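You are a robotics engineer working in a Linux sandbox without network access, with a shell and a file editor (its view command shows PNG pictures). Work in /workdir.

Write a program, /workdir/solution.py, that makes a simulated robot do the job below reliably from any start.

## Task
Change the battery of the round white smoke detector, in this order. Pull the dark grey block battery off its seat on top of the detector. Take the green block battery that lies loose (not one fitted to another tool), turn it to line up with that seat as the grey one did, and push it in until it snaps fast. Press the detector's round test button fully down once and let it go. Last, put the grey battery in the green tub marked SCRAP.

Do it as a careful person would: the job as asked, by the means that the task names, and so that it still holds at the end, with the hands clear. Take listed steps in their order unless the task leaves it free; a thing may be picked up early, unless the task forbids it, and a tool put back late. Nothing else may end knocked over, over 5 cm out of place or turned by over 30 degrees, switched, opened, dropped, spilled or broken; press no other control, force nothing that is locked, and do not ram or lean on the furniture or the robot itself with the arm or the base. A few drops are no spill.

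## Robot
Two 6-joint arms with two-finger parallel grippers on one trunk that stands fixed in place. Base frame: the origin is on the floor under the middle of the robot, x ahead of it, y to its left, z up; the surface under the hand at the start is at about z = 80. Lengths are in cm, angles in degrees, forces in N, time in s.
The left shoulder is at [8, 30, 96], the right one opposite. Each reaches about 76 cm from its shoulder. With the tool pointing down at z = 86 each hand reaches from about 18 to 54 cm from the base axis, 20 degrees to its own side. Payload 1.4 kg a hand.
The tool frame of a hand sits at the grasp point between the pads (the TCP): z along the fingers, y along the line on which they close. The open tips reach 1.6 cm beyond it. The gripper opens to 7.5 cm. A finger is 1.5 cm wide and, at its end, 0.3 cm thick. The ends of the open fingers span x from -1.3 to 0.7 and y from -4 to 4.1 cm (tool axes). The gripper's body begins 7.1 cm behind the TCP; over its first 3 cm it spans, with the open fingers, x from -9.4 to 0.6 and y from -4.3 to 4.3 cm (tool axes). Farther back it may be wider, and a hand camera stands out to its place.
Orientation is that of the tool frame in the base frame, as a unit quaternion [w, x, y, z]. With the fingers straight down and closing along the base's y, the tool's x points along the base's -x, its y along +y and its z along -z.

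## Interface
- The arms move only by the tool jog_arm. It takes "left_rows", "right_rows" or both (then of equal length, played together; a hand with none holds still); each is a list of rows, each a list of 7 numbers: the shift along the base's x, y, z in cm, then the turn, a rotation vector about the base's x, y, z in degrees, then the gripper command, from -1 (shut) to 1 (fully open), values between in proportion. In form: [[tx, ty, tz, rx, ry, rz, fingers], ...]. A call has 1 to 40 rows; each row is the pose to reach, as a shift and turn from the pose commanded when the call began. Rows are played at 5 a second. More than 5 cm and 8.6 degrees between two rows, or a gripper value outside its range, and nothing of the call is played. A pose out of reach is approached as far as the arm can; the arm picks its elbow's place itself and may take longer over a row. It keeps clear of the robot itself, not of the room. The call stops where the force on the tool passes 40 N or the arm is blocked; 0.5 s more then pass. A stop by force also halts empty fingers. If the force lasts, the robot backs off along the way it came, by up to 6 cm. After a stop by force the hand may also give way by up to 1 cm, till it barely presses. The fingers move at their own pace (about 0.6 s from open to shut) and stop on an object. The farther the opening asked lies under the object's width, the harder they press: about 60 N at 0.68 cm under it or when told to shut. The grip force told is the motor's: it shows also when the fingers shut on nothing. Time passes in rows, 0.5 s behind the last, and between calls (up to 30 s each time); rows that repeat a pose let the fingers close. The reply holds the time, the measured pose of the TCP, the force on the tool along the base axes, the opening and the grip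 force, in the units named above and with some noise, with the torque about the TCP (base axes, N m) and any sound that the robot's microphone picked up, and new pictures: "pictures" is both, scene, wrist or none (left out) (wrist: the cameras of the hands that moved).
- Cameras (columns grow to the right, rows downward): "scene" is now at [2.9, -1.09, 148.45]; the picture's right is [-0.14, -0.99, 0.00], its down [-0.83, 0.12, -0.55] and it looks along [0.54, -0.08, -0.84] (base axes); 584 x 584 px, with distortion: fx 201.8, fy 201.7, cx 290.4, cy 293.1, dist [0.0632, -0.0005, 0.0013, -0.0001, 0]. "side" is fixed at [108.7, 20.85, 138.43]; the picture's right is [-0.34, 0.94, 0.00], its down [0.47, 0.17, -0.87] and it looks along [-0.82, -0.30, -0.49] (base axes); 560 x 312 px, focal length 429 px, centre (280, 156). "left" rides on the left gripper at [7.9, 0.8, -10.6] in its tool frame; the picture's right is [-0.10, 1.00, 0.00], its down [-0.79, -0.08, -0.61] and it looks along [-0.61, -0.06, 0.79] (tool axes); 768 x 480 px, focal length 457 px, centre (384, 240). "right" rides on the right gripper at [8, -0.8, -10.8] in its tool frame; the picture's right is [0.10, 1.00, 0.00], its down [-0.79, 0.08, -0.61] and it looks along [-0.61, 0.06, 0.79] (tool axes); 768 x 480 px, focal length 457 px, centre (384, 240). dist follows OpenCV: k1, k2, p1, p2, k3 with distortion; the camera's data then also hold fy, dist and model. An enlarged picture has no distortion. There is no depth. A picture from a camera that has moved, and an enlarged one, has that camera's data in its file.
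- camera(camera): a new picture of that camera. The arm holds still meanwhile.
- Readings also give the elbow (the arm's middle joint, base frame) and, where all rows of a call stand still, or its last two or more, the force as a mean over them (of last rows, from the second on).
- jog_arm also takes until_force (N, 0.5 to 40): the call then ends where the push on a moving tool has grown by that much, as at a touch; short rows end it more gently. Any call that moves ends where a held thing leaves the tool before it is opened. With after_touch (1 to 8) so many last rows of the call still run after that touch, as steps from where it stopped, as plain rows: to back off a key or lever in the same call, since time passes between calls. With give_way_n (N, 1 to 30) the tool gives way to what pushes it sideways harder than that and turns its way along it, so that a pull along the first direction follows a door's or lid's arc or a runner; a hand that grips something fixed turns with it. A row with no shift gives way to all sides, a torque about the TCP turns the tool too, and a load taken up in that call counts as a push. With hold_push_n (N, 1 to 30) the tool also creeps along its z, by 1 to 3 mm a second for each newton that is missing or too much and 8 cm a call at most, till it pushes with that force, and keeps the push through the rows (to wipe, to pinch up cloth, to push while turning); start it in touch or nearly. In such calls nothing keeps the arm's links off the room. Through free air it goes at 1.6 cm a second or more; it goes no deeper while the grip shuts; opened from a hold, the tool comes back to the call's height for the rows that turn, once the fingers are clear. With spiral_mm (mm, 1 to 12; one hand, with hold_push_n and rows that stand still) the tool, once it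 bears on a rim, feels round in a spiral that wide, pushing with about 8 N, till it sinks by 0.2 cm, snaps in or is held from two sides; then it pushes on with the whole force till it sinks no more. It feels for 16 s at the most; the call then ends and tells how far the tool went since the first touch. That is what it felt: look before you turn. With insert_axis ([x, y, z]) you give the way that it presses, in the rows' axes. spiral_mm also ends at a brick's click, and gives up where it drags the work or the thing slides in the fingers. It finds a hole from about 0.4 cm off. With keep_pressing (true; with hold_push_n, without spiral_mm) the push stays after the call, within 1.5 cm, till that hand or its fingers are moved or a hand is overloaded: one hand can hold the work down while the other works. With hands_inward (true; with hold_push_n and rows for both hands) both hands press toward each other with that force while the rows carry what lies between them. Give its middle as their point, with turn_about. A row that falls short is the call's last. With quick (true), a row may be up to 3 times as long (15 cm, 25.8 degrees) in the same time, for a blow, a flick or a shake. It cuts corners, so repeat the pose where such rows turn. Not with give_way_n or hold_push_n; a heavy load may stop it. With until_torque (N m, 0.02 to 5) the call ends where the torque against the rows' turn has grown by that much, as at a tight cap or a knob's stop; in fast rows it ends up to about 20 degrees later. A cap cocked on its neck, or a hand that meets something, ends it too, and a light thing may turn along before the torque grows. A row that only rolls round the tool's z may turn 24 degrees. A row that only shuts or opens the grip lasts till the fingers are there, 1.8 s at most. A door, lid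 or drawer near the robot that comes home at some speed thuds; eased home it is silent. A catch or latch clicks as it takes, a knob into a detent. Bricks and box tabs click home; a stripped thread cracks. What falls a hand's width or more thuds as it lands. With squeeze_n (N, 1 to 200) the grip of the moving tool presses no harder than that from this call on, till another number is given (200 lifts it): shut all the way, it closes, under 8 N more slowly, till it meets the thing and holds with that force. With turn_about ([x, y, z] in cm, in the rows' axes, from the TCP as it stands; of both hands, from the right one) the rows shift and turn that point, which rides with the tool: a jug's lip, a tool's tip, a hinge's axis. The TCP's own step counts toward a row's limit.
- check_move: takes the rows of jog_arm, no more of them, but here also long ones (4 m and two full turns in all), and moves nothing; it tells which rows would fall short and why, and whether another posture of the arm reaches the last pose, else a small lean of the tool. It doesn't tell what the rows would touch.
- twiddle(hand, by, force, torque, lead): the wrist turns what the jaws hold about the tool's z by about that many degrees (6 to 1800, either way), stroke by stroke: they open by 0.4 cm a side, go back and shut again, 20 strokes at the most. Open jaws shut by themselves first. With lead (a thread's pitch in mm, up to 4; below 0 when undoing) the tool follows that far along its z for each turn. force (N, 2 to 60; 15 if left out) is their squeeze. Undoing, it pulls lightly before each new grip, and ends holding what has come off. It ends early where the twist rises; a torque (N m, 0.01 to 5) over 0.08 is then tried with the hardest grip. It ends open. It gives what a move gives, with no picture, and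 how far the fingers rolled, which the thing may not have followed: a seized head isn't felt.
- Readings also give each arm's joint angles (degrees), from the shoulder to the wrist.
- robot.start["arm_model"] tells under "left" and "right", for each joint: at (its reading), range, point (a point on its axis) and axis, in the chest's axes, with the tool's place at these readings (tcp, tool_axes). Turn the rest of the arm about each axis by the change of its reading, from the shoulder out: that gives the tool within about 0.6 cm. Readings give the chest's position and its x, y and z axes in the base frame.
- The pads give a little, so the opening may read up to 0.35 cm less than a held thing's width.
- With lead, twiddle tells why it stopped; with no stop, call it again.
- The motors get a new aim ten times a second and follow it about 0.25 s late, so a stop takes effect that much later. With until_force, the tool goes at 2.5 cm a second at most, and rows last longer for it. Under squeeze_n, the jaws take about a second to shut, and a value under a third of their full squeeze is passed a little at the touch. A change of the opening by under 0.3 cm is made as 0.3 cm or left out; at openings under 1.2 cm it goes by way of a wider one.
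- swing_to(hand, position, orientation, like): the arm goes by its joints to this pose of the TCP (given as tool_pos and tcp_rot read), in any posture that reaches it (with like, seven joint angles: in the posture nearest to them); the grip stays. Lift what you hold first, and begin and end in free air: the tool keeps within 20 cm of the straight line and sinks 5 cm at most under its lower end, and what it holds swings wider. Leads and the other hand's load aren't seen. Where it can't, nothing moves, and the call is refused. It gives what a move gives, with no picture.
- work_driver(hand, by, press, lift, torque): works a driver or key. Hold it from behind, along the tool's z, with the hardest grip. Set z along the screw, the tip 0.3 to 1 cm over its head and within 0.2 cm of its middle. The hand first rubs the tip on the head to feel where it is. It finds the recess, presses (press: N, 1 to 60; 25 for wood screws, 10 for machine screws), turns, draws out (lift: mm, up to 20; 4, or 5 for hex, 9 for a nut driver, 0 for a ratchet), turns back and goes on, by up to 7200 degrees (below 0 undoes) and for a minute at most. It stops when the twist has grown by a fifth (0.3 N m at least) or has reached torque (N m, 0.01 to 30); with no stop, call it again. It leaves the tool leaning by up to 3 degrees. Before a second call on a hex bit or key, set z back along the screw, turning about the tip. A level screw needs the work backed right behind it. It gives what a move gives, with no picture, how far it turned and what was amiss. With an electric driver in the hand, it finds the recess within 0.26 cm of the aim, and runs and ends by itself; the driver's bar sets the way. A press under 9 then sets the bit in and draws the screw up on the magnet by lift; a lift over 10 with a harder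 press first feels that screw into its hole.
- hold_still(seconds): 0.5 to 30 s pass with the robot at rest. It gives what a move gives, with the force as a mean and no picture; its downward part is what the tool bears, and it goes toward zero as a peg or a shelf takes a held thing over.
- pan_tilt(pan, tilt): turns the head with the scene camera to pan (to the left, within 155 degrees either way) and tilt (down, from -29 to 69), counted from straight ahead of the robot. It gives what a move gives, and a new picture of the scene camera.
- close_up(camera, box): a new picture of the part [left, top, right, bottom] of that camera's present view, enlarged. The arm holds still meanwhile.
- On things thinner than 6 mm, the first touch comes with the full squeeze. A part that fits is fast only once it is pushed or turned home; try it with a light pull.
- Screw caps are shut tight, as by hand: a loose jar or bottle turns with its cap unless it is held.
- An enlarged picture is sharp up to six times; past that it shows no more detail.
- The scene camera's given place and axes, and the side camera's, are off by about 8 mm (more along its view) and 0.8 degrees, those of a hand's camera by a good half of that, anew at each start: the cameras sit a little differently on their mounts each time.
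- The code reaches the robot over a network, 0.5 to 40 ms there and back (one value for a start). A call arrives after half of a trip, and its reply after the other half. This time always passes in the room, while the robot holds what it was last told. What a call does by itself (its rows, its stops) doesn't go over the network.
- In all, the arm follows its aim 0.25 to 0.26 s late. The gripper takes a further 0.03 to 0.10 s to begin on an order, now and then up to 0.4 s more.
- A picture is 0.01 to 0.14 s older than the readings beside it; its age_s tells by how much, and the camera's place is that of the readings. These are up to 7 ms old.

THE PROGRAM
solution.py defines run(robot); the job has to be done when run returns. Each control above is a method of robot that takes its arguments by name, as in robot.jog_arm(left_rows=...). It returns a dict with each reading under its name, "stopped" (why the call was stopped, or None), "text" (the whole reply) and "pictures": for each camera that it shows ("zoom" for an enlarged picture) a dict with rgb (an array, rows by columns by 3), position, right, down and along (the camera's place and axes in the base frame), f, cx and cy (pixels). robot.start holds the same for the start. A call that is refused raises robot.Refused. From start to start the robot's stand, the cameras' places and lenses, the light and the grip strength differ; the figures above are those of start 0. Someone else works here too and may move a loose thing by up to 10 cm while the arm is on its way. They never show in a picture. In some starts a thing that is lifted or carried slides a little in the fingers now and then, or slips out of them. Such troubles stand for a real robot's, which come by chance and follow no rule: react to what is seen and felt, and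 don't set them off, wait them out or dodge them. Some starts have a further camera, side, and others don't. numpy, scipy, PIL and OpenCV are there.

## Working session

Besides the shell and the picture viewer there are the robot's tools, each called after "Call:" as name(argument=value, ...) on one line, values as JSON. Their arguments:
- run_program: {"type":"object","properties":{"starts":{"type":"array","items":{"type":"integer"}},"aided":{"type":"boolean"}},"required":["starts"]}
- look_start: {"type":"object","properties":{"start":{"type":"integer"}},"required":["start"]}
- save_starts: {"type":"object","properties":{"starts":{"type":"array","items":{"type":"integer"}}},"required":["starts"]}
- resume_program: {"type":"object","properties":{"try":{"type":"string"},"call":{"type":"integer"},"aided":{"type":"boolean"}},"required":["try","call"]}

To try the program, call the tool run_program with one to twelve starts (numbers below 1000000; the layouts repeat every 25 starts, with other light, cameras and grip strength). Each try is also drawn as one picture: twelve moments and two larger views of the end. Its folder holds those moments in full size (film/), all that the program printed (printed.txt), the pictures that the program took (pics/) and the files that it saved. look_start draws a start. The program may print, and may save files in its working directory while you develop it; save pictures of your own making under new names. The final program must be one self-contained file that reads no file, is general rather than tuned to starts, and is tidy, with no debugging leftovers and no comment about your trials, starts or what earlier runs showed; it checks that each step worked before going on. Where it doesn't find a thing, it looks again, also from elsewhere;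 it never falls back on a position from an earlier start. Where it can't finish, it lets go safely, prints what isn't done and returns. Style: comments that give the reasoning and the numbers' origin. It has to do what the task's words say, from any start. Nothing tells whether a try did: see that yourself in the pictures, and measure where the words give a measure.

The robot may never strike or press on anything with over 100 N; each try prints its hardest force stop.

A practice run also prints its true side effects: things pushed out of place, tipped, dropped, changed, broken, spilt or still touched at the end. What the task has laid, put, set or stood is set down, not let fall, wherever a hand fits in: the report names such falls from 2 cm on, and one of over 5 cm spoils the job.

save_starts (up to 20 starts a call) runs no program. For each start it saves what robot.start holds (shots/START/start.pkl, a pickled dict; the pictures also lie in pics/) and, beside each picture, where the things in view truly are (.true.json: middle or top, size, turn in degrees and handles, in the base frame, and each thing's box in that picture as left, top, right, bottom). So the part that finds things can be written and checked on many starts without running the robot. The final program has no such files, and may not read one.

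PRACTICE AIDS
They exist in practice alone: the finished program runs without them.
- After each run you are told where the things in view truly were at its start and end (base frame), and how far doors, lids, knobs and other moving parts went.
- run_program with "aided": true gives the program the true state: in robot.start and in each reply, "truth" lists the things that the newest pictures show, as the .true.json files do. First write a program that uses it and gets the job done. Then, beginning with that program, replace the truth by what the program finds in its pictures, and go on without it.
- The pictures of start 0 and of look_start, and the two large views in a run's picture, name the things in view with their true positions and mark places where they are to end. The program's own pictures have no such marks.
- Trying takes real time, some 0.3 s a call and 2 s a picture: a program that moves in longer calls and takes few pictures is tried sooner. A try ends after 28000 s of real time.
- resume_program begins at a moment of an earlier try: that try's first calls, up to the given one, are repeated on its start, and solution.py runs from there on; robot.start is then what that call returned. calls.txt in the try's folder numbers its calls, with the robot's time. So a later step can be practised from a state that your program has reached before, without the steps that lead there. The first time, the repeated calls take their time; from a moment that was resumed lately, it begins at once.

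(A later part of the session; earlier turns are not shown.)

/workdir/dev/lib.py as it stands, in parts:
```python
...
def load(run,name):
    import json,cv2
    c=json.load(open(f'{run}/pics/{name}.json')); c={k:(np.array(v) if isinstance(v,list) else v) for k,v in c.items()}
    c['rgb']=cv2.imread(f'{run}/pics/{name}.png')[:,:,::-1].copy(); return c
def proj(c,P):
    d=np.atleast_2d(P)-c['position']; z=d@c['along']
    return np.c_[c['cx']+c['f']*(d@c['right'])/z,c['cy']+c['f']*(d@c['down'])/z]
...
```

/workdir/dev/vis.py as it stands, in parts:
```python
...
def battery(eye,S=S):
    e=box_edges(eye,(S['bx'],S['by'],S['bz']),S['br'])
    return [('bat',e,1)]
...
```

```bash
cd /workdir
cat > dev/p1_vision.py <<'E'
"""Change the battery of a smoke detector, test it, and scrap the old battery.

The detector stands loose, so the right hand pins it while the left pulls the grey battery off.
The left hand parks that battery on the bench, fits the green one and presses the button; the
right hand, the only one that reaches the tub, then sets the grey battery down in it.

The arms' readings are some millimetres and degrees off, while the seat forgives about 2 mm and
3 degrees. So the head camera only tells where to look, and every grasp and fit is steered by
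outlines that are matched in the hand's own camera. Lengths are in cm, angles in degrees.
"""
import re
from collections import namedtuple

import cv2
import numpy as np
from scipy.spatial.transform import Rotation

# ------------------------------------------------------------------------------------ geometry

AHEAD, LEFT, UP = np.eye(3)


def unit(v):
    return v / np.linalg.norm(v, axis=-1, keepdims=True)


def turn(vector):
    return Rotation.from_rotvec(np.radians(vector)).as_matrix()


def angles(matrix):
    return np.degrees(Rotation.from_matrix(matrix).as_rotvec())


def heading(matrix):
    return np.degrees(np.arctan2(matrix[1, 0], matrix[0, 0]))


def apart(a, b):
    """Distance between two points as seen from above."""
    return np.linalg.norm((a - b)[..., :2], axis=-1)


class Pose:
    """A place p and a set of axes R (its columns)."""

    def __init__(self, p=(0, 0, 0), R=np.eye(3)):
        self.p, self.R = np.array(p, float), R

    def __matmul__(self, other):
        return Pose(self.points(other.p), self.R @ other.R)

    def __add__(self, step):
        """Shifted and turned in place by six numbers, as in a row of jog_arm."""
        return Pose(self.p + step[:3], turn(step[3:]) @ self.R)

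    def __sub__(self, other):
        return np.r_[self.p - other.p, angles(self.R @ other.R.T)]

    def inverse(self):
        return Pose(-self.p @ self.R, self.R.T)

    def points(self, local):
        return np.asarray(local) @ self.R.T + self.p

    def local(self, points):
        return (points - self.p) @ self.R

    def shifted(self, shift):
        return Pose(self.p + shift, self.R)

    def raised(self, height):
        return self.shifted(height * UP)


def level(p, yaw=0.0):
    return Pose(p, turn(yaw * UP))


# -------------------------------------------------------------------------------------- shapes
# Sizes are those of the parts themselves, measured in calibrated close-ups. An outline is a
# function of the eye's place in the part's axes. It gives edge points as rows of (point,
# direction of the edge, outward direction), and for each whether its inside is surely darker.

BENCH = 80.0                              # height of the work surface, from the robot's data
BATTERY = np.array([2.3, 1.3, 0.85])      # half sizes; its origin is its middle
TUB = np.array([7.0, 10.0, 3.5])          # half sizes at the rim; its origin is its middle
TUB_FLOOR = 0.3                           # thickness of the tub's floor
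RADIUS, TOP = 5.5, 3.0                    # the detector; its origin is the middle of its foot
SEAT = Pose((0.0, 2.0, 3.95))             # a battery that has snapped fast, in those axes
BUTTON = np.array([0.0, -2.2, 3.9])       # middle of the button's top
BUTTON_TRAVEL = 0.4
LAMP = np.array([2.785, -1.193, TOP])
TIP = 1.57                                # the finger tips lie this far beyond the TCP
# A finger's outline for its own camera, down the back and up the pad (y counts from the pad).
FINGER = np.array([[0.79, 1.32, -3.03], [0.67, 0.70, -1.22], [0.61, 0.25, TIP],
                   [0.53, 0.0, TIP], [-0.62, 0.0, TIP], [-2.84, 0.0, -1.39]])
FINGER_ROOT = np.array([[1.2, 3.4, -6.5], [1.2, 0.0, -7.1], [-7.0, 0.0, -7.1]])


def corners(half):
    return half * (2 * np.array(list(np.ndindex(2, 2, 2))) - 1)


def line(start, end, outward, step):
    count = max(2, int(np.linalg.norm(end - start) / step))
    points = start + np.outer((np.arange(count) + 0.5) / count, end - start)
    return np.stack(np.broadcast_arrays(points, unit(end - start), outward), 1)


def ring(middle, radius, count):
    angle = (np.arange(count) + 0.5) * 2 * np.pi / count
    outward = np.c_[np.cos(angle), np.sin(angle), np.zeros(count)]
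    return np.stack([middle + radius * outward, np.cross(UP, outward), outward], 1)


def box_edges(eye, half, rounding, step, margin=0.1, axes=(0, 1, 2)):
    """A box's outline: the edges that have one face turned to the eye and the other away."""
    core, edges = half - rounding, []
    for a in axes:
        b, c, along = (a + 1) % 3, (a + 2) % 3, np.eye(3)[a]
        for sign_b, sign_c in ((-1, -1), (-1, 1), (1, -1), (1, 1)):
            if (sign_b * eye[b] > half[b]) != (sign_c * eye[c] > half[c]):
                middle = np.zeros(3)
                middle[[b, c]] = sign_b * core[b], sign_c * core[c]
                outward = unit(np.cross(along, middle - eye))
                outward *= np.sign(outward @ middle)
                middle += rounding * outward
                span = (core[a] - margin) * along
                edges.append(line(middle - span, middle + span, outward, step))
    return np.concatenate(edges)


def joined(dark, either=()):
    edges = np.concatenate([*dark, *either])
    return edges, np.arange(len(edges)) < sum(map(len, dark))


def battery_outline(eye):
    return joined([box_edges(eye, BATTERY, 0.25, 0.15)])


def tub_outline(eye):
    edges = box_edges(eye, TUB, 0.0, 0.6, margin=1.0, axes=(0, 1))
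    edges[edges[:, 0, 2] < 0, 0, :2] *= 1 - 0.4 / TUB[:2]      # the rim stands out over the foot
    return joined([edges])


def detector_outline(eye):
    """The 24 dark vent slots show in any light; lamp and button tell which way it is turned."""
    def facing(edges, slope=0.0):
        return np.sum(unit(eye - edges[:, 0]) * unit(edges[:, 2] + slope * UP), 1)

    slots = []
    for k in range(24):
        slot = level((0, 0, 0), 15 * k) @ Pose((5.545, 0, 0.985))
        seen_from = slot.local(eye)
        if unit(seen_from)[0] > 0.15:
            edges = box_edges(seen_from, np.array([0.04, 0.15, 0.595]), 0.0, 0.25, axes=(1, 2))
            edges = edges @ slot.R.T
            edges[:, 0] += slot.p
            slots.append(edges)
    rim = ring(TOP * UP, 4.785, 96)
    shoulder = ring(1.93 * UP, 5.478, 96)
    shoulder = shoulder[(facing(shoulder) < 0) & (facing(shoulder, 0.65) > 0.1)]
    foot = ring(0 * UP, 5.485, 72)
    foot = foot[facing(foot) > 0.15]
    # Of the lamp and the button, the foot shows on the near side and the top on the far side.
    lamp = ring(LAMP, 0.426, 20)
    lamp[facing(lamp) < 0, 0, 2] += 0.09
    button = ring(np.r_[BUTTON[:2], TOP], 1.19, 32)
    far = facing(button) < 0
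    grazed = unit(np.cross(button[:, 1], button[:, 0] + 0.8 * UP - eye))
    grazed *= np.sign(np.sum(grazed * (button[:, 2] + UP), 1))[:, None]
    button[far, 0] += ((BUTTON[2] - TOP - 0.2) * UP + 0.2 * (grazed - button[:, 2]))[far]
    return joined([*slots, lamp], [rim, shoulder, foot, button])


def finger_points(points, side, opening):
    return (points + LEFT * opening / 2) * [1, side, 1]


def open_fingers_outline(_eye):
    edges = []
    for side in (-1, 1):
        points = finger_points(FINGER, side, 7.5)
        outward = np.array([LEFT * side, LEFT * side, AHEAD + UP, -LEFT * side, -LEFT * side])
        edges += [line(*row, 0.12) for row in zip(points, points[1:], outward)]
    return joined(edges)


# channel: what sets it off from its surroundings; detail: pixels a cm at which it is sought.
Thing = namedtuple("Thing", "name outline channel detail")
DETECTOR = Thing("the smoke detector", detector_outline, "light", 16)
OLD = Thing("the grey battery", battery_outline, "light", 16)
NEW = Thing("the green battery", battery_outline, "green", 16)
SCRAP = Thing("the scrap tub", tub_outline, "green", 6)
FINGERS = Thing("the fingers", open_fingers_outline, "light", 30)

# -------------------------------------------------------------------------------------- vision


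class View:
    """A picture with its camera."""

    def __init__(self, rgb, camera, focal, centre):
        self.rgb, self.camera, self.focal, self.centre = rgb, camera, focal, centre
        self.size = np.array(rgb.shape[1::-1])
        r, g, b = cv2.split(cv2.GaussianBlur(rgb.astype(np.float32), (0, 0), 0.7))
        # Logarithm and ratio make the edges' strength independent of the light. In both
        # channels the thing sought is the darker side.
        self.channels = {"light": np.log(0.3 * r + 0.55 * g + 0.15 * b + 40),
                         "green": -3 * (g - 0.65 * r - 0.35 * b) / (r + g + b + 60)}
        self.free = np.ones(rgb.shape[:2], np.uint8)

    @classmethod
    def of(cls, picture, correction=Pose()):
        axes = np.c_[picture["right"], picture["down"], picture["along"]]
        camera = Pose(picture["position"], Rotation.from_matrix(axes).as_matrix())
        centre = np.array([picture["cx"], picture["cy"]]) - 0.5
        return cls(np.asarray(picture["rgb"]), correction @ camera, picture["f"], centre)

    def detail(self, point):
        return self.focal / self.camera.local(point)[2]

    def reduced(self, point, detail):
        """The same view with no more than so many pixels a cm at that point."""
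        scale = detail / self.detail(point)
        if not 0 < scale < 0.9:
            return self
        rgb, free = (cv2.resize(image, None, fx=scale, fy=scale, interpolation=cv2.INTER_AREA)
                     for image in (self.rgb, self.free))
        view = View(rgb, self.camera, self.focal * scale, (self.centre + 0.5) * scale - 0.5)
        view.free = free
        return view

    def project(self, points):
        seen = self.camera.local(points)
        return self.centre + self.focal * seen[..., :2] / np.maximum(seen[..., 2:], 0.5)

    def ray(self, pixel):
        return unit(self.camera.R @ np.r_[(pixel - self.centre) / self.focal, 1])

    def at_height(self, point, height):
        """The point on the same line of sight that lies at that height."""
        sight = point - self.camera.p
        return self.camera.p + sight * (height - self.camera.p[2]) / sight[2]

    def box_around(self, points):
        """A box of the picture's own shape, and within it, that shows these points."""
        pixels = np.clip(self.project(points), 0, self.size)
        low, high = pixels.min(0), pixels.max(0)
        span = self.size * np.clip(np.max((high - low) / self.size), 1 / 6, 1)
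        low = np.clip((low + high - span) / 2, 0, self.size - span)
        return [int(v) for v in np.r_[low, low + span]]

    def hide(self, points):
        """Leave out what lies behind this convex body, with 4 pixels to spare."""
        hull = cv2.convexHull(np.round(self.project(points)).astype(np.int32))
        cv2.fillConvexPoly(self.free, hull, 0)
        cv2.polylines(self.free, [hull], True, 0, 8)

    def shows(self, pixels):
        inside = np.all((pixels > 3) & (pixels < self.size - 4), 1)
        column, row = np.where(inside[:, None], np.round(pixels), 0).astype(int).T
        return inside & (self.free[row, column] > 0)

    def sample(self, channel, pixels):
        pixels = pixels.astype(np.float32)
        return cv2.remap(self.channels[channel], pixels[..., 0], pixels[..., 1],
                         cv2.INTER_LINEAR, borderMode=cv2.BORDER_REPLICATE)

    def outline(self, thing, pose):
        """A thing's edge points: in space, in the picture, outward there, and if dark inside."""
        edges, dark = thing.outline(pose.local(self.camera.p))
        points, along, outward = np.swapaxes(edges @ pose.R.T, 0, 1)
        points = points + pose.p
        pixels = self.project(points)
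        normals = unit(self.project(points + 0.01 * along) - pixels)[:, ::-1] * [-1, 1]
        flipped = np.sum(normals * (self.project(points + 0.01 * outward) - pixels), 1) < 0
        normals[flipped] *= -1
        return points, pixels, normals, dark


def search(view, thing, guesses, radius):
    """Slide each guess's outline over the picture by up to radius; the poses, best match first.

    Only the edges' directions count, not their contrast. Each has 2 pixels of play, so it is
    enough to try every second pixel.
    """
    view = view.reduced(guesses[0].p, thing.detail)
    smooth = cv2.GaussianBlur(view.channels[thing.channel], (0, 0), 1.0)
    slope = np.dstack([cv2.Sobel(smooth, cv2.CV_32F, *order) / 8 for order in ((1, 0), (0, 1))])
    slope /= np.linalg.norm(slope, axis=2, keepdims=True) + 0.02
    reach = int(radius * view.detail(guesses[0].p) / 2) + 1
    maps = {}
    for sector, dark in np.ndindex(16, 2):
        match = slope @ np.float32([np.cos(sector * np.pi / 8), np.sin(sector * np.pi / 8)])
        match = (np.maximum(match, 0) if dark else np.abs(match)) ** 3 * view.free
        match = cv2.dilate(match, np.ones((5, 5), np.uint8))[::2, ::2]
        maps[sector, dark] = np.pad(match - match.mean(), 2 * reach)
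    found, width = [], 2 * reach + 1
    for guess in guesses:
        _, pixels, normals, dark = view.outline(thing, guess)
        sectors = np.round(np.arctan2(normals[:, 1], normals[:, 0]) * 8 / np.pi).astype(int) % 16
        total = np.zeros((width, width), np.float32)
        for (u, v), *key in zip(np.round(pixels / 2).astype(int) + reach, sectors, dark):
            window = maps[tuple(key)][v:v + width, u:u + width]
            if min(u, v) >= 0 and window.shape == total.shape:
                total += window
        shift = 2 * (np.array(np.unravel_index(total.argmax(), total.shape))[::-1] - reach)
        # A shift in the picture is a swing about the camera.
        sight = guess.p - view.camera.p
        swing = turn(np.degrees(np.cross(unit(sight), view.ray(view.project(guess.p) + shift))))
        found.append((total.max() / len(pixels),
                      Pose(view.camera.p + swing @ sight, swing @ guess.R)))
    return [pose for _, pose in sorted(found, key=lambda item: -item[0])]


def nearest_edges(view, channel, pixels, normals, dark, reach):
    """For each outline point, how far out (in pixels) the picture's edge lies, and its slope."""
    steps = np.arange(-reach - 2, reach + 3)
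    across = pixels[:, None] + steps[:, None] * normals[:, None]
    along = normals[:, None, ::-1] * [-1, 1]
    profile = np.mean([view.sample(channel, across + k * along) for k in (-2, 0, 2)], 0)
    slope = (profile[:, 2:] - profile[:, :-2]) / 2
    slope = np.where(dark[:, None], slope, np.abs(slope))
    before, here, after, steps = slope[:, :-2], slope[:, 1:-1], slope[:, 2:], steps[2:-2]
    peaks = np.where((here >= before) & (here > after) & (here > 0), here, 0)
    best = np.argmax(peaks * np.exp(-(steps / reach) ** 2), 1)
    before, here, after, peak = (a[np.arange(len(best)), best] for a in (before, here, after, peaks))
    between = 0.5 * (before - after) / np.minimum(before - 2 * here + after, -1e-9)
    return steps[best] + np.clip(between, -1, 1), peak


Fit = namedtuple("Fit", "pose share")     # share: the part of the outline found in the picture
FAINT = 0.012                             # a slope that grain and wood texture reach by themselves


def refine(view, thing, start, spread):
    """Pull a pose onto the picture's edges by robust least squares.

    spread (3 x cm, 3 x degrees) is how far the pose may be off; it holds what the picture
    leaves open.
    """
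    pose, prior = start, np.diag(1 / np.square(spread))
    for reach in (12, 8, 6, 4, 3, 3):
        outline = view.outline(thing, pose)
        shown = view.shows(outline[1])
        if shown.mean() < 0.3:
            return Fit(start, 0.0)
        points, pixels, normals, dark = (part[shown] for part in outline)
        offset, slope = nearest_edges(view, thing.channel, pixels, normals, dark, reach)
        moves = np.concatenate([np.tile(np.eye(3)[:, None], (1, len(points), 1)),
                                np.radians(np.cross(np.eye(3)[:, None], points - pose.p))])
        effect = np.sum((view.project(points + 1e-3 * moves) - pixels) * normals, 2).T / 1e-3
        step = np.zeros(6)
        for scatter in np.linspace(reach / 2, max(reach / 5, 0.8), 4):
            outlying = ((offset - effect @ step) / scatter) ** 2
            weight = slope ** 2 / (slope ** 2 + FAINT ** 2) / (2 * scatter * (1 + outlying)) ** 2
            step = np.linalg.solve(effect.T @ (weight[:, None] * effect) + prior,
                                   effect.T @ (weight * offset) + prior @ (start - pose))
        pose = pose + step
    return Fit(pose, np.mean((np.abs(offset - effect @ step) < 1.5) & (slope > FAINT)))


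def best(fits):
    return max(fits, key=lambda fit: fit.share)


def locate(view, thing, guess, spread, radius):
    """Find a thing within radius of a guess, in all six degrees of freedom."""
    draws = np.random.default_rng(0).normal(size=(60, 6)) * spread
    starts = search(view, thing, [guess] + [guess + draw for draw in draws], radius)[:4]
    coarse = view.reduced(guess.p, 1.5 * thing.detail)
    return best(refine(coarse, thing, start, 1.5 * np.array(spread)) for start in starts)
E
cat > dev/dbg.py <<'E'
import cv2, numpy as np, json
def overlay(S,view,items,scale=1):
    im=cv2.resize(view.rgb[:,:,::-1].astype(np.uint8),None,fx=scale,fy=scale,interpolation=cv2.INTER_CUBIC)
    m=cv2.resize(view.free,im.shape[1::-1])==0; im[m]=(im[m]*0.6+[60,0,0]).astype(np.uint8)
    for thing,pose in items:
        P,uv,n,dark=view.outline(thing,pose); ok=view.shows(uv)
        if not ok.any(): continue
        d,g=S.nearest_edges(view,thing.channel,uv[ok],n[ok],dark[ok],3)
        for u,h in zip(uv[ok],(abs(d)<1.5)&(g>S.FAINT)): cv2.circle(im,tuple(int(x) for x in np.round((u+0.5)*scale-0.5)),1,(0,255,0) if h else (0,0,255),-1)
    return im
E
cd dev; cat > t1.py <<'E'
import time, p1_vision as S
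from p1_vision import *
from lib import load, q2R
import dbg, pickle
np.set_printoptions(precision=2,suppress=True,linewidth=200)
ims=[]
for s,det in ((1,(50,0)),(6,(45,5)),(23,(50,5))):
    v=View.of(load(f'../runs/017_start{s}','004_zoom')); t=time.time()
    f=locate(v,SCRAP,level([det[0]+2,det[1]-28,83.5]),[1,1,.3,.7,.7,3],4); print(s,'tub',f.share,f.pose-level([det[0]+2,det[1]-28,83.5]),time.time()-t)
    ims.append(dbg.overlay(S,v,[(SCRAP,f.pose)]))
    v=View.of(load(f'../runs/017_start{s}','005_zoom'))
    for th,g in ((DETECTOR,level([*det,80])),(OLD,level([det[0],det[1]+2,83.95])),(NEW,level([det[0],det[1]+13,80.85]))):
        t=time.time(); f=locate(v,th,g,[1,1,.3,.7,.7,3],4); print(s,th.name,f.share,f.pose-g,time.time()-t)
cv2.imwrite('../view/m.png',np.hstack(ims))
for s in (0,6,13):
    import glob
    for fn in sorted(glob.glob(f'../runs/016_start{s}/pics/*_left.png'))[1:8]:
        v=View.of(load(f'../runs/016_start{s}',fn.split('/')[-1][:-4])); det={0:(50,10),6:(45,5),13:(50,0)}[s]; g=level([*det,80]); t=time.time()
        f=locate(v,DETECTOR,g,[1,1,1,2.5,2.5,2.5],4); print(s,fn[-12:],round(f.share,2),f.pose-g,round(time.time()-t,2))
E
python3 t1.py
```

```text
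1 tub 0.8021978021978022 [-0.72 -2.32 -0.01 -1.76  0.23 -1.2 ] 0.09251213073730469
1 the smoke detector 0.8650519031141869 [-0.03 -1.17 -0.91 -0.47  0.38 -0.36] 0.43584561347961426
1 the grey battery 1.0 [-0.27 -1.12 -0.54  0.63  0.53 -0.42] 0.15680170059204102
1 the green battery 0.6627906976744186 [ 0.22 -1.14 -1.25  0.12 -0.39 -0.32] 0.16444802284240723
6 tub 0.82 [ 0.66  0.8   1.9   0.43 -1.2   0.6 ] 0.09008908271789551
6 the smoke detector 0.900355871886121 [ 1.2   0.52  1.   -0.37 -1.17  0.24] 0.4484374523162842
6 the grey battery 1.0 [ 1.15  0.56  0.95  0.38 -1.73  0.74] 0.15485286712646484
6 the green battery 0.8333333333333334 [ 1.61  1.15  0.19 -0.75 -0.95  0.63] 0.1492767333984375
23 tub 0.81 [ 0.33 -1.29  1.14 -0.1  -1.15 -0.23] 0.08384466171264648
23 the smoke detector 0.8885017421602788 [ 1.1  -1.38  0.31 -0.36 -0.63 -0.53] 0.41687488555908203
23 the grey battery 1.0 [ 1.34 -1.29 -0.05  0.67 -1.29 -0.53] 0.1395578384399414
23 the green battery 0.9534883720930233 [ 2.17 -0.98 -1.16 -1.79 -0.39 -0.37] 0.14309906959533691
0 002_left.png 0.85 [ 1.46 -1.04 -0.35  1.33 -1.61 -3.07] 0.38
0 004_left.png 0.85 [ 1.5  -0.79 -0.23  1.56 -1.7  -2.72] 0.39
0 006_left.png 0.86 [ 1.46 -0.72 -0.31  1.39 -1.49 -2.77] 0.37
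0 009_left.png 0.84 [ 1.45 -0.63 -0.35  1.44 -1.54 -2.78] 0.33
0 011_left.png 0.78 [ 1.03 -1.36 -0.42  0.84 -2.08 -2.99] 0.39
0 013_left.png 0.89 [ 1.51 -1.22  0.18  1.47 -1.53 -2.46] 0.43
0 016_left.png 0.81 [ 0.92 -1.17 -0.79  0.67 -1.63 -3.37] 0.4
6 002_left.png 0.88 [ 0.37 -0.23  0.1  -0.78 -0.06 -0.29] 0.39
6 004_left.png 0.81 [ 0.46 -0.05  0.17 -0.7  -0.11 -0.1 ] 0.37
6 006_left.png 0.87 [ 0.47 -0.05  0.15 -0.73 -0.13 -0.18] 0.36
6 009_left.png 0.85 [ 0.47 -0.    0.14 -0.78 -0.09 -0.22] 0.32
6 011_left.png 0.82 [ 0.61 -0.33  0.29 -1.25 -0.28 -0.28] 0.38
6 013_left.png 0.9 [ 0.33 -0.33  0.2  -0.84 -0.06 -0.35] 0.41
6 015_left.png 0.8 [ 0.58 -0.27  0.14 -1.21 -0.23 -0.15] 0.4
13 002_left.png 0.86 [ 0.36 -0.09  0.23  0.18 -1.24  4.05] 0.4
13 004_left.png 0.81 [ 0.54  0.02  0.31 -0.09 -1.33  4.45] 0.37
13 007_left.png 0.86 [ 0.46 -0.16  0.18 -0.23 -1.03  4.39] 0.36
13 009_left.png 0.83 [ 0.46 -0.35  0.13 -0.23 -1.08  4.37] 0.35
13 011_left.png 0.77 [ 0.38  0.14  0.1   0.11 -0.36  4.41] 0.42
13 013_left.png 0.86 [ 0.31 -0.13  0.42 -1.18 -1.42  4.18] 0.4
13 016_left.png 0.78 [ 0.38  0.17 -0.01  0.56 -0.58  4.14] 0.39
```

View /workdir/view/m.png

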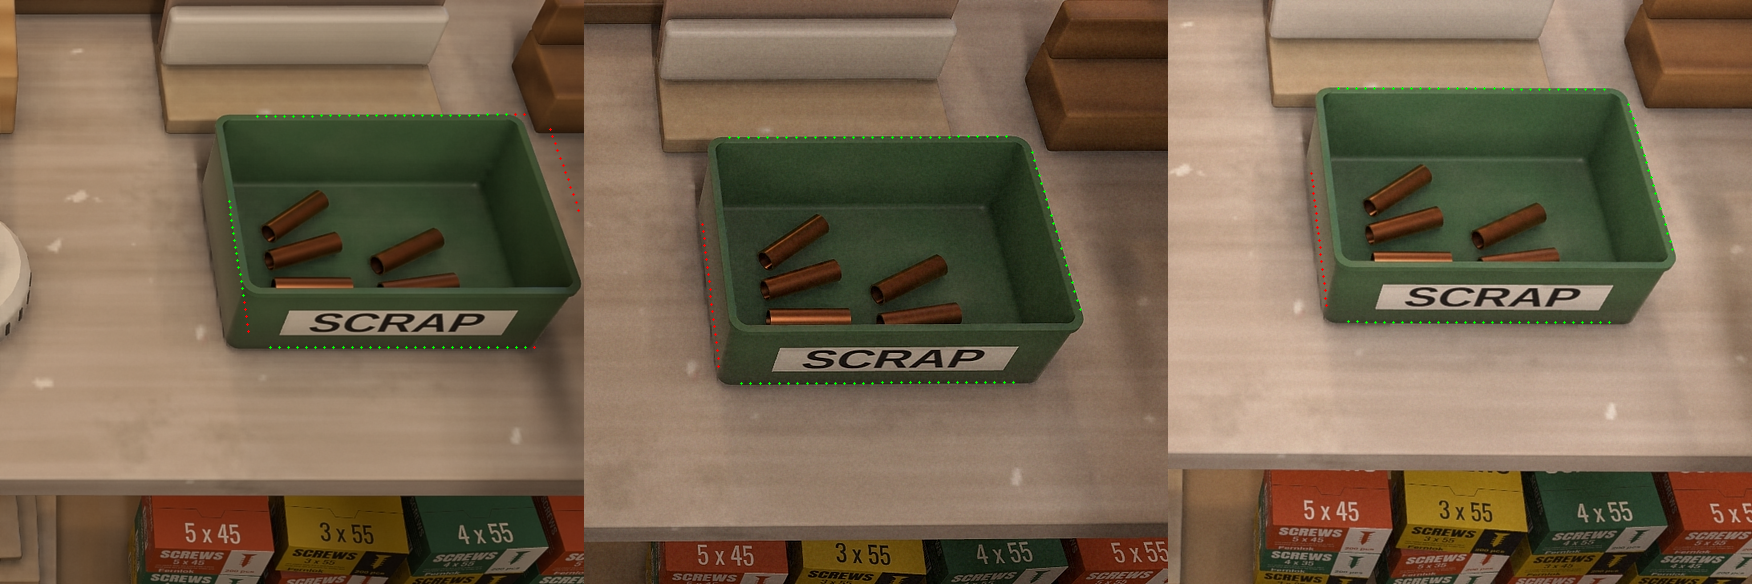

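```bash
cd /workdir/dev; python3 - <<'E'
import re
s=open('p1_vision.py').read()
a=s.index('def tub_outline'); b=s.index('def detector_outline')
s=s[:a]+'''def tub_outline(eye):
    """The rim all round, and the foot where it faces the eye; the round corners are left out."""
    dark, either = [], []
    for outward in (AHEAD, LEFT, -AHEAD, -LEFT):
        rim, span = TUB * (outward + UP), (TUB - 1) * np.cross(UP, outward)
        foot = TUB * (outward - UP) - 0.4 * outward            # the rim stands out over the foot
        faces_eye = (eye - rim) @ outward > 0
        (either if faces_eye else dark).append(line(rim - span, rim + span, outward, 0.6))
        if faces_eye:
            dark.append(line(foot - span, foot + span, outward, 0.6))
    return joined(dark, either)


'''+s[b:]
s=s.replace('''Fit = namedtuple("Fit", "pose share")     # share: the part of the outline found in the picture
FAINT = 0.012                             # a''','''# shown: the part of the outline that is in view; share: how much of that part was found.
Fit = namedtuple("Fit", "pose shown share")
FAINT = 0.012     # a''')
s=s.replace("return Fit(start, 0.0)","return Fit(start, 0.0, 0.0)")
s=s.replace("    return Fit(pose, np.mean((np.abs(offset - effect @ step) < 1.5) & (slope > FAINT)))","    found = (np.abs(offset - effect @ step) < 1.5) & (slope > FAINT)\n    return Fit(pose, shown.mean(), found.mean())")
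s=s.replace("key=lambda fit: fit.share)","key=lambda fit: fit.shown * fit.share)")
open('p1_vision.py','w').write(s)
E
cat > t1.py <<'E'
import time, p1_vision as S
from p1_vision import *
from lib import load, q2R
import dbg, pickle
np.set_printoptions(precision=2,suppress=True,linewidth=200)
ims=[]; z=[]
for s,det in ((1,(50,0)),(6,(45,5)),(23,(50,5))):
    v=View.of(load(f'../runs/017_start{s}','004_zoom')); t=time.time()
    f=locate(v,SCRAP,level([det[0]+2,det[1]-28,83.5]),[1,1,.3,.7,.7,3],4); print(s,'tub',f.share,f.pose-level([det[0]+2,det[1]-28,83.5]),time.time()-t)
    ims.append(dbg.overlay(S,v,[(SCRAP,f.pose)])[60:420])
    v=View.of(load(f'../runs/017_start{s}','006_zoom'))
    g=level([det[0],det[1]+13,80.85]); f=locate(v,NEW,g,[1,1,.3,.7,.7,3],4); print(f.share); u=(v.project(f.pose.p)*4).astype(int)
    z.append(dbg.overlay(S,v,[(NEW,f.pose)],4)[u[1]-180:u[1]+180,u[0]-146:u[0]+146])
    c=cv2.resize(np.clip(128+v.channels['green']*200,0,255).astype(np.uint8),None,fx=4,fy=4,interpolation=0)[u[1]-180:u[1]+180,u[0]-146:u[0]+146]; z.append(np.dstack([c]*3))
cv2.imwrite('../view/m.png',np.vstack([np.hstack(ims),np.hstack(z)]))
E
python3 t1.py
```

```text
1 tub 0.9 [-0.77 -0.74  0.13 -1.15  1.55 -1.  ] 0.10325074195861816
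0.6627906976744186
6 tub 0.6866666666666666 [ 0.72  0.77  1.81 -0.97 -0.98  0.03] 0.10073304176330566
0.9883720930232558
23 tub 0.7666666666666667 [ 0.5  -1.26  1.05 -2.18  0.82 -1.25] 0.10222053527832031
0.9418604651162791
```

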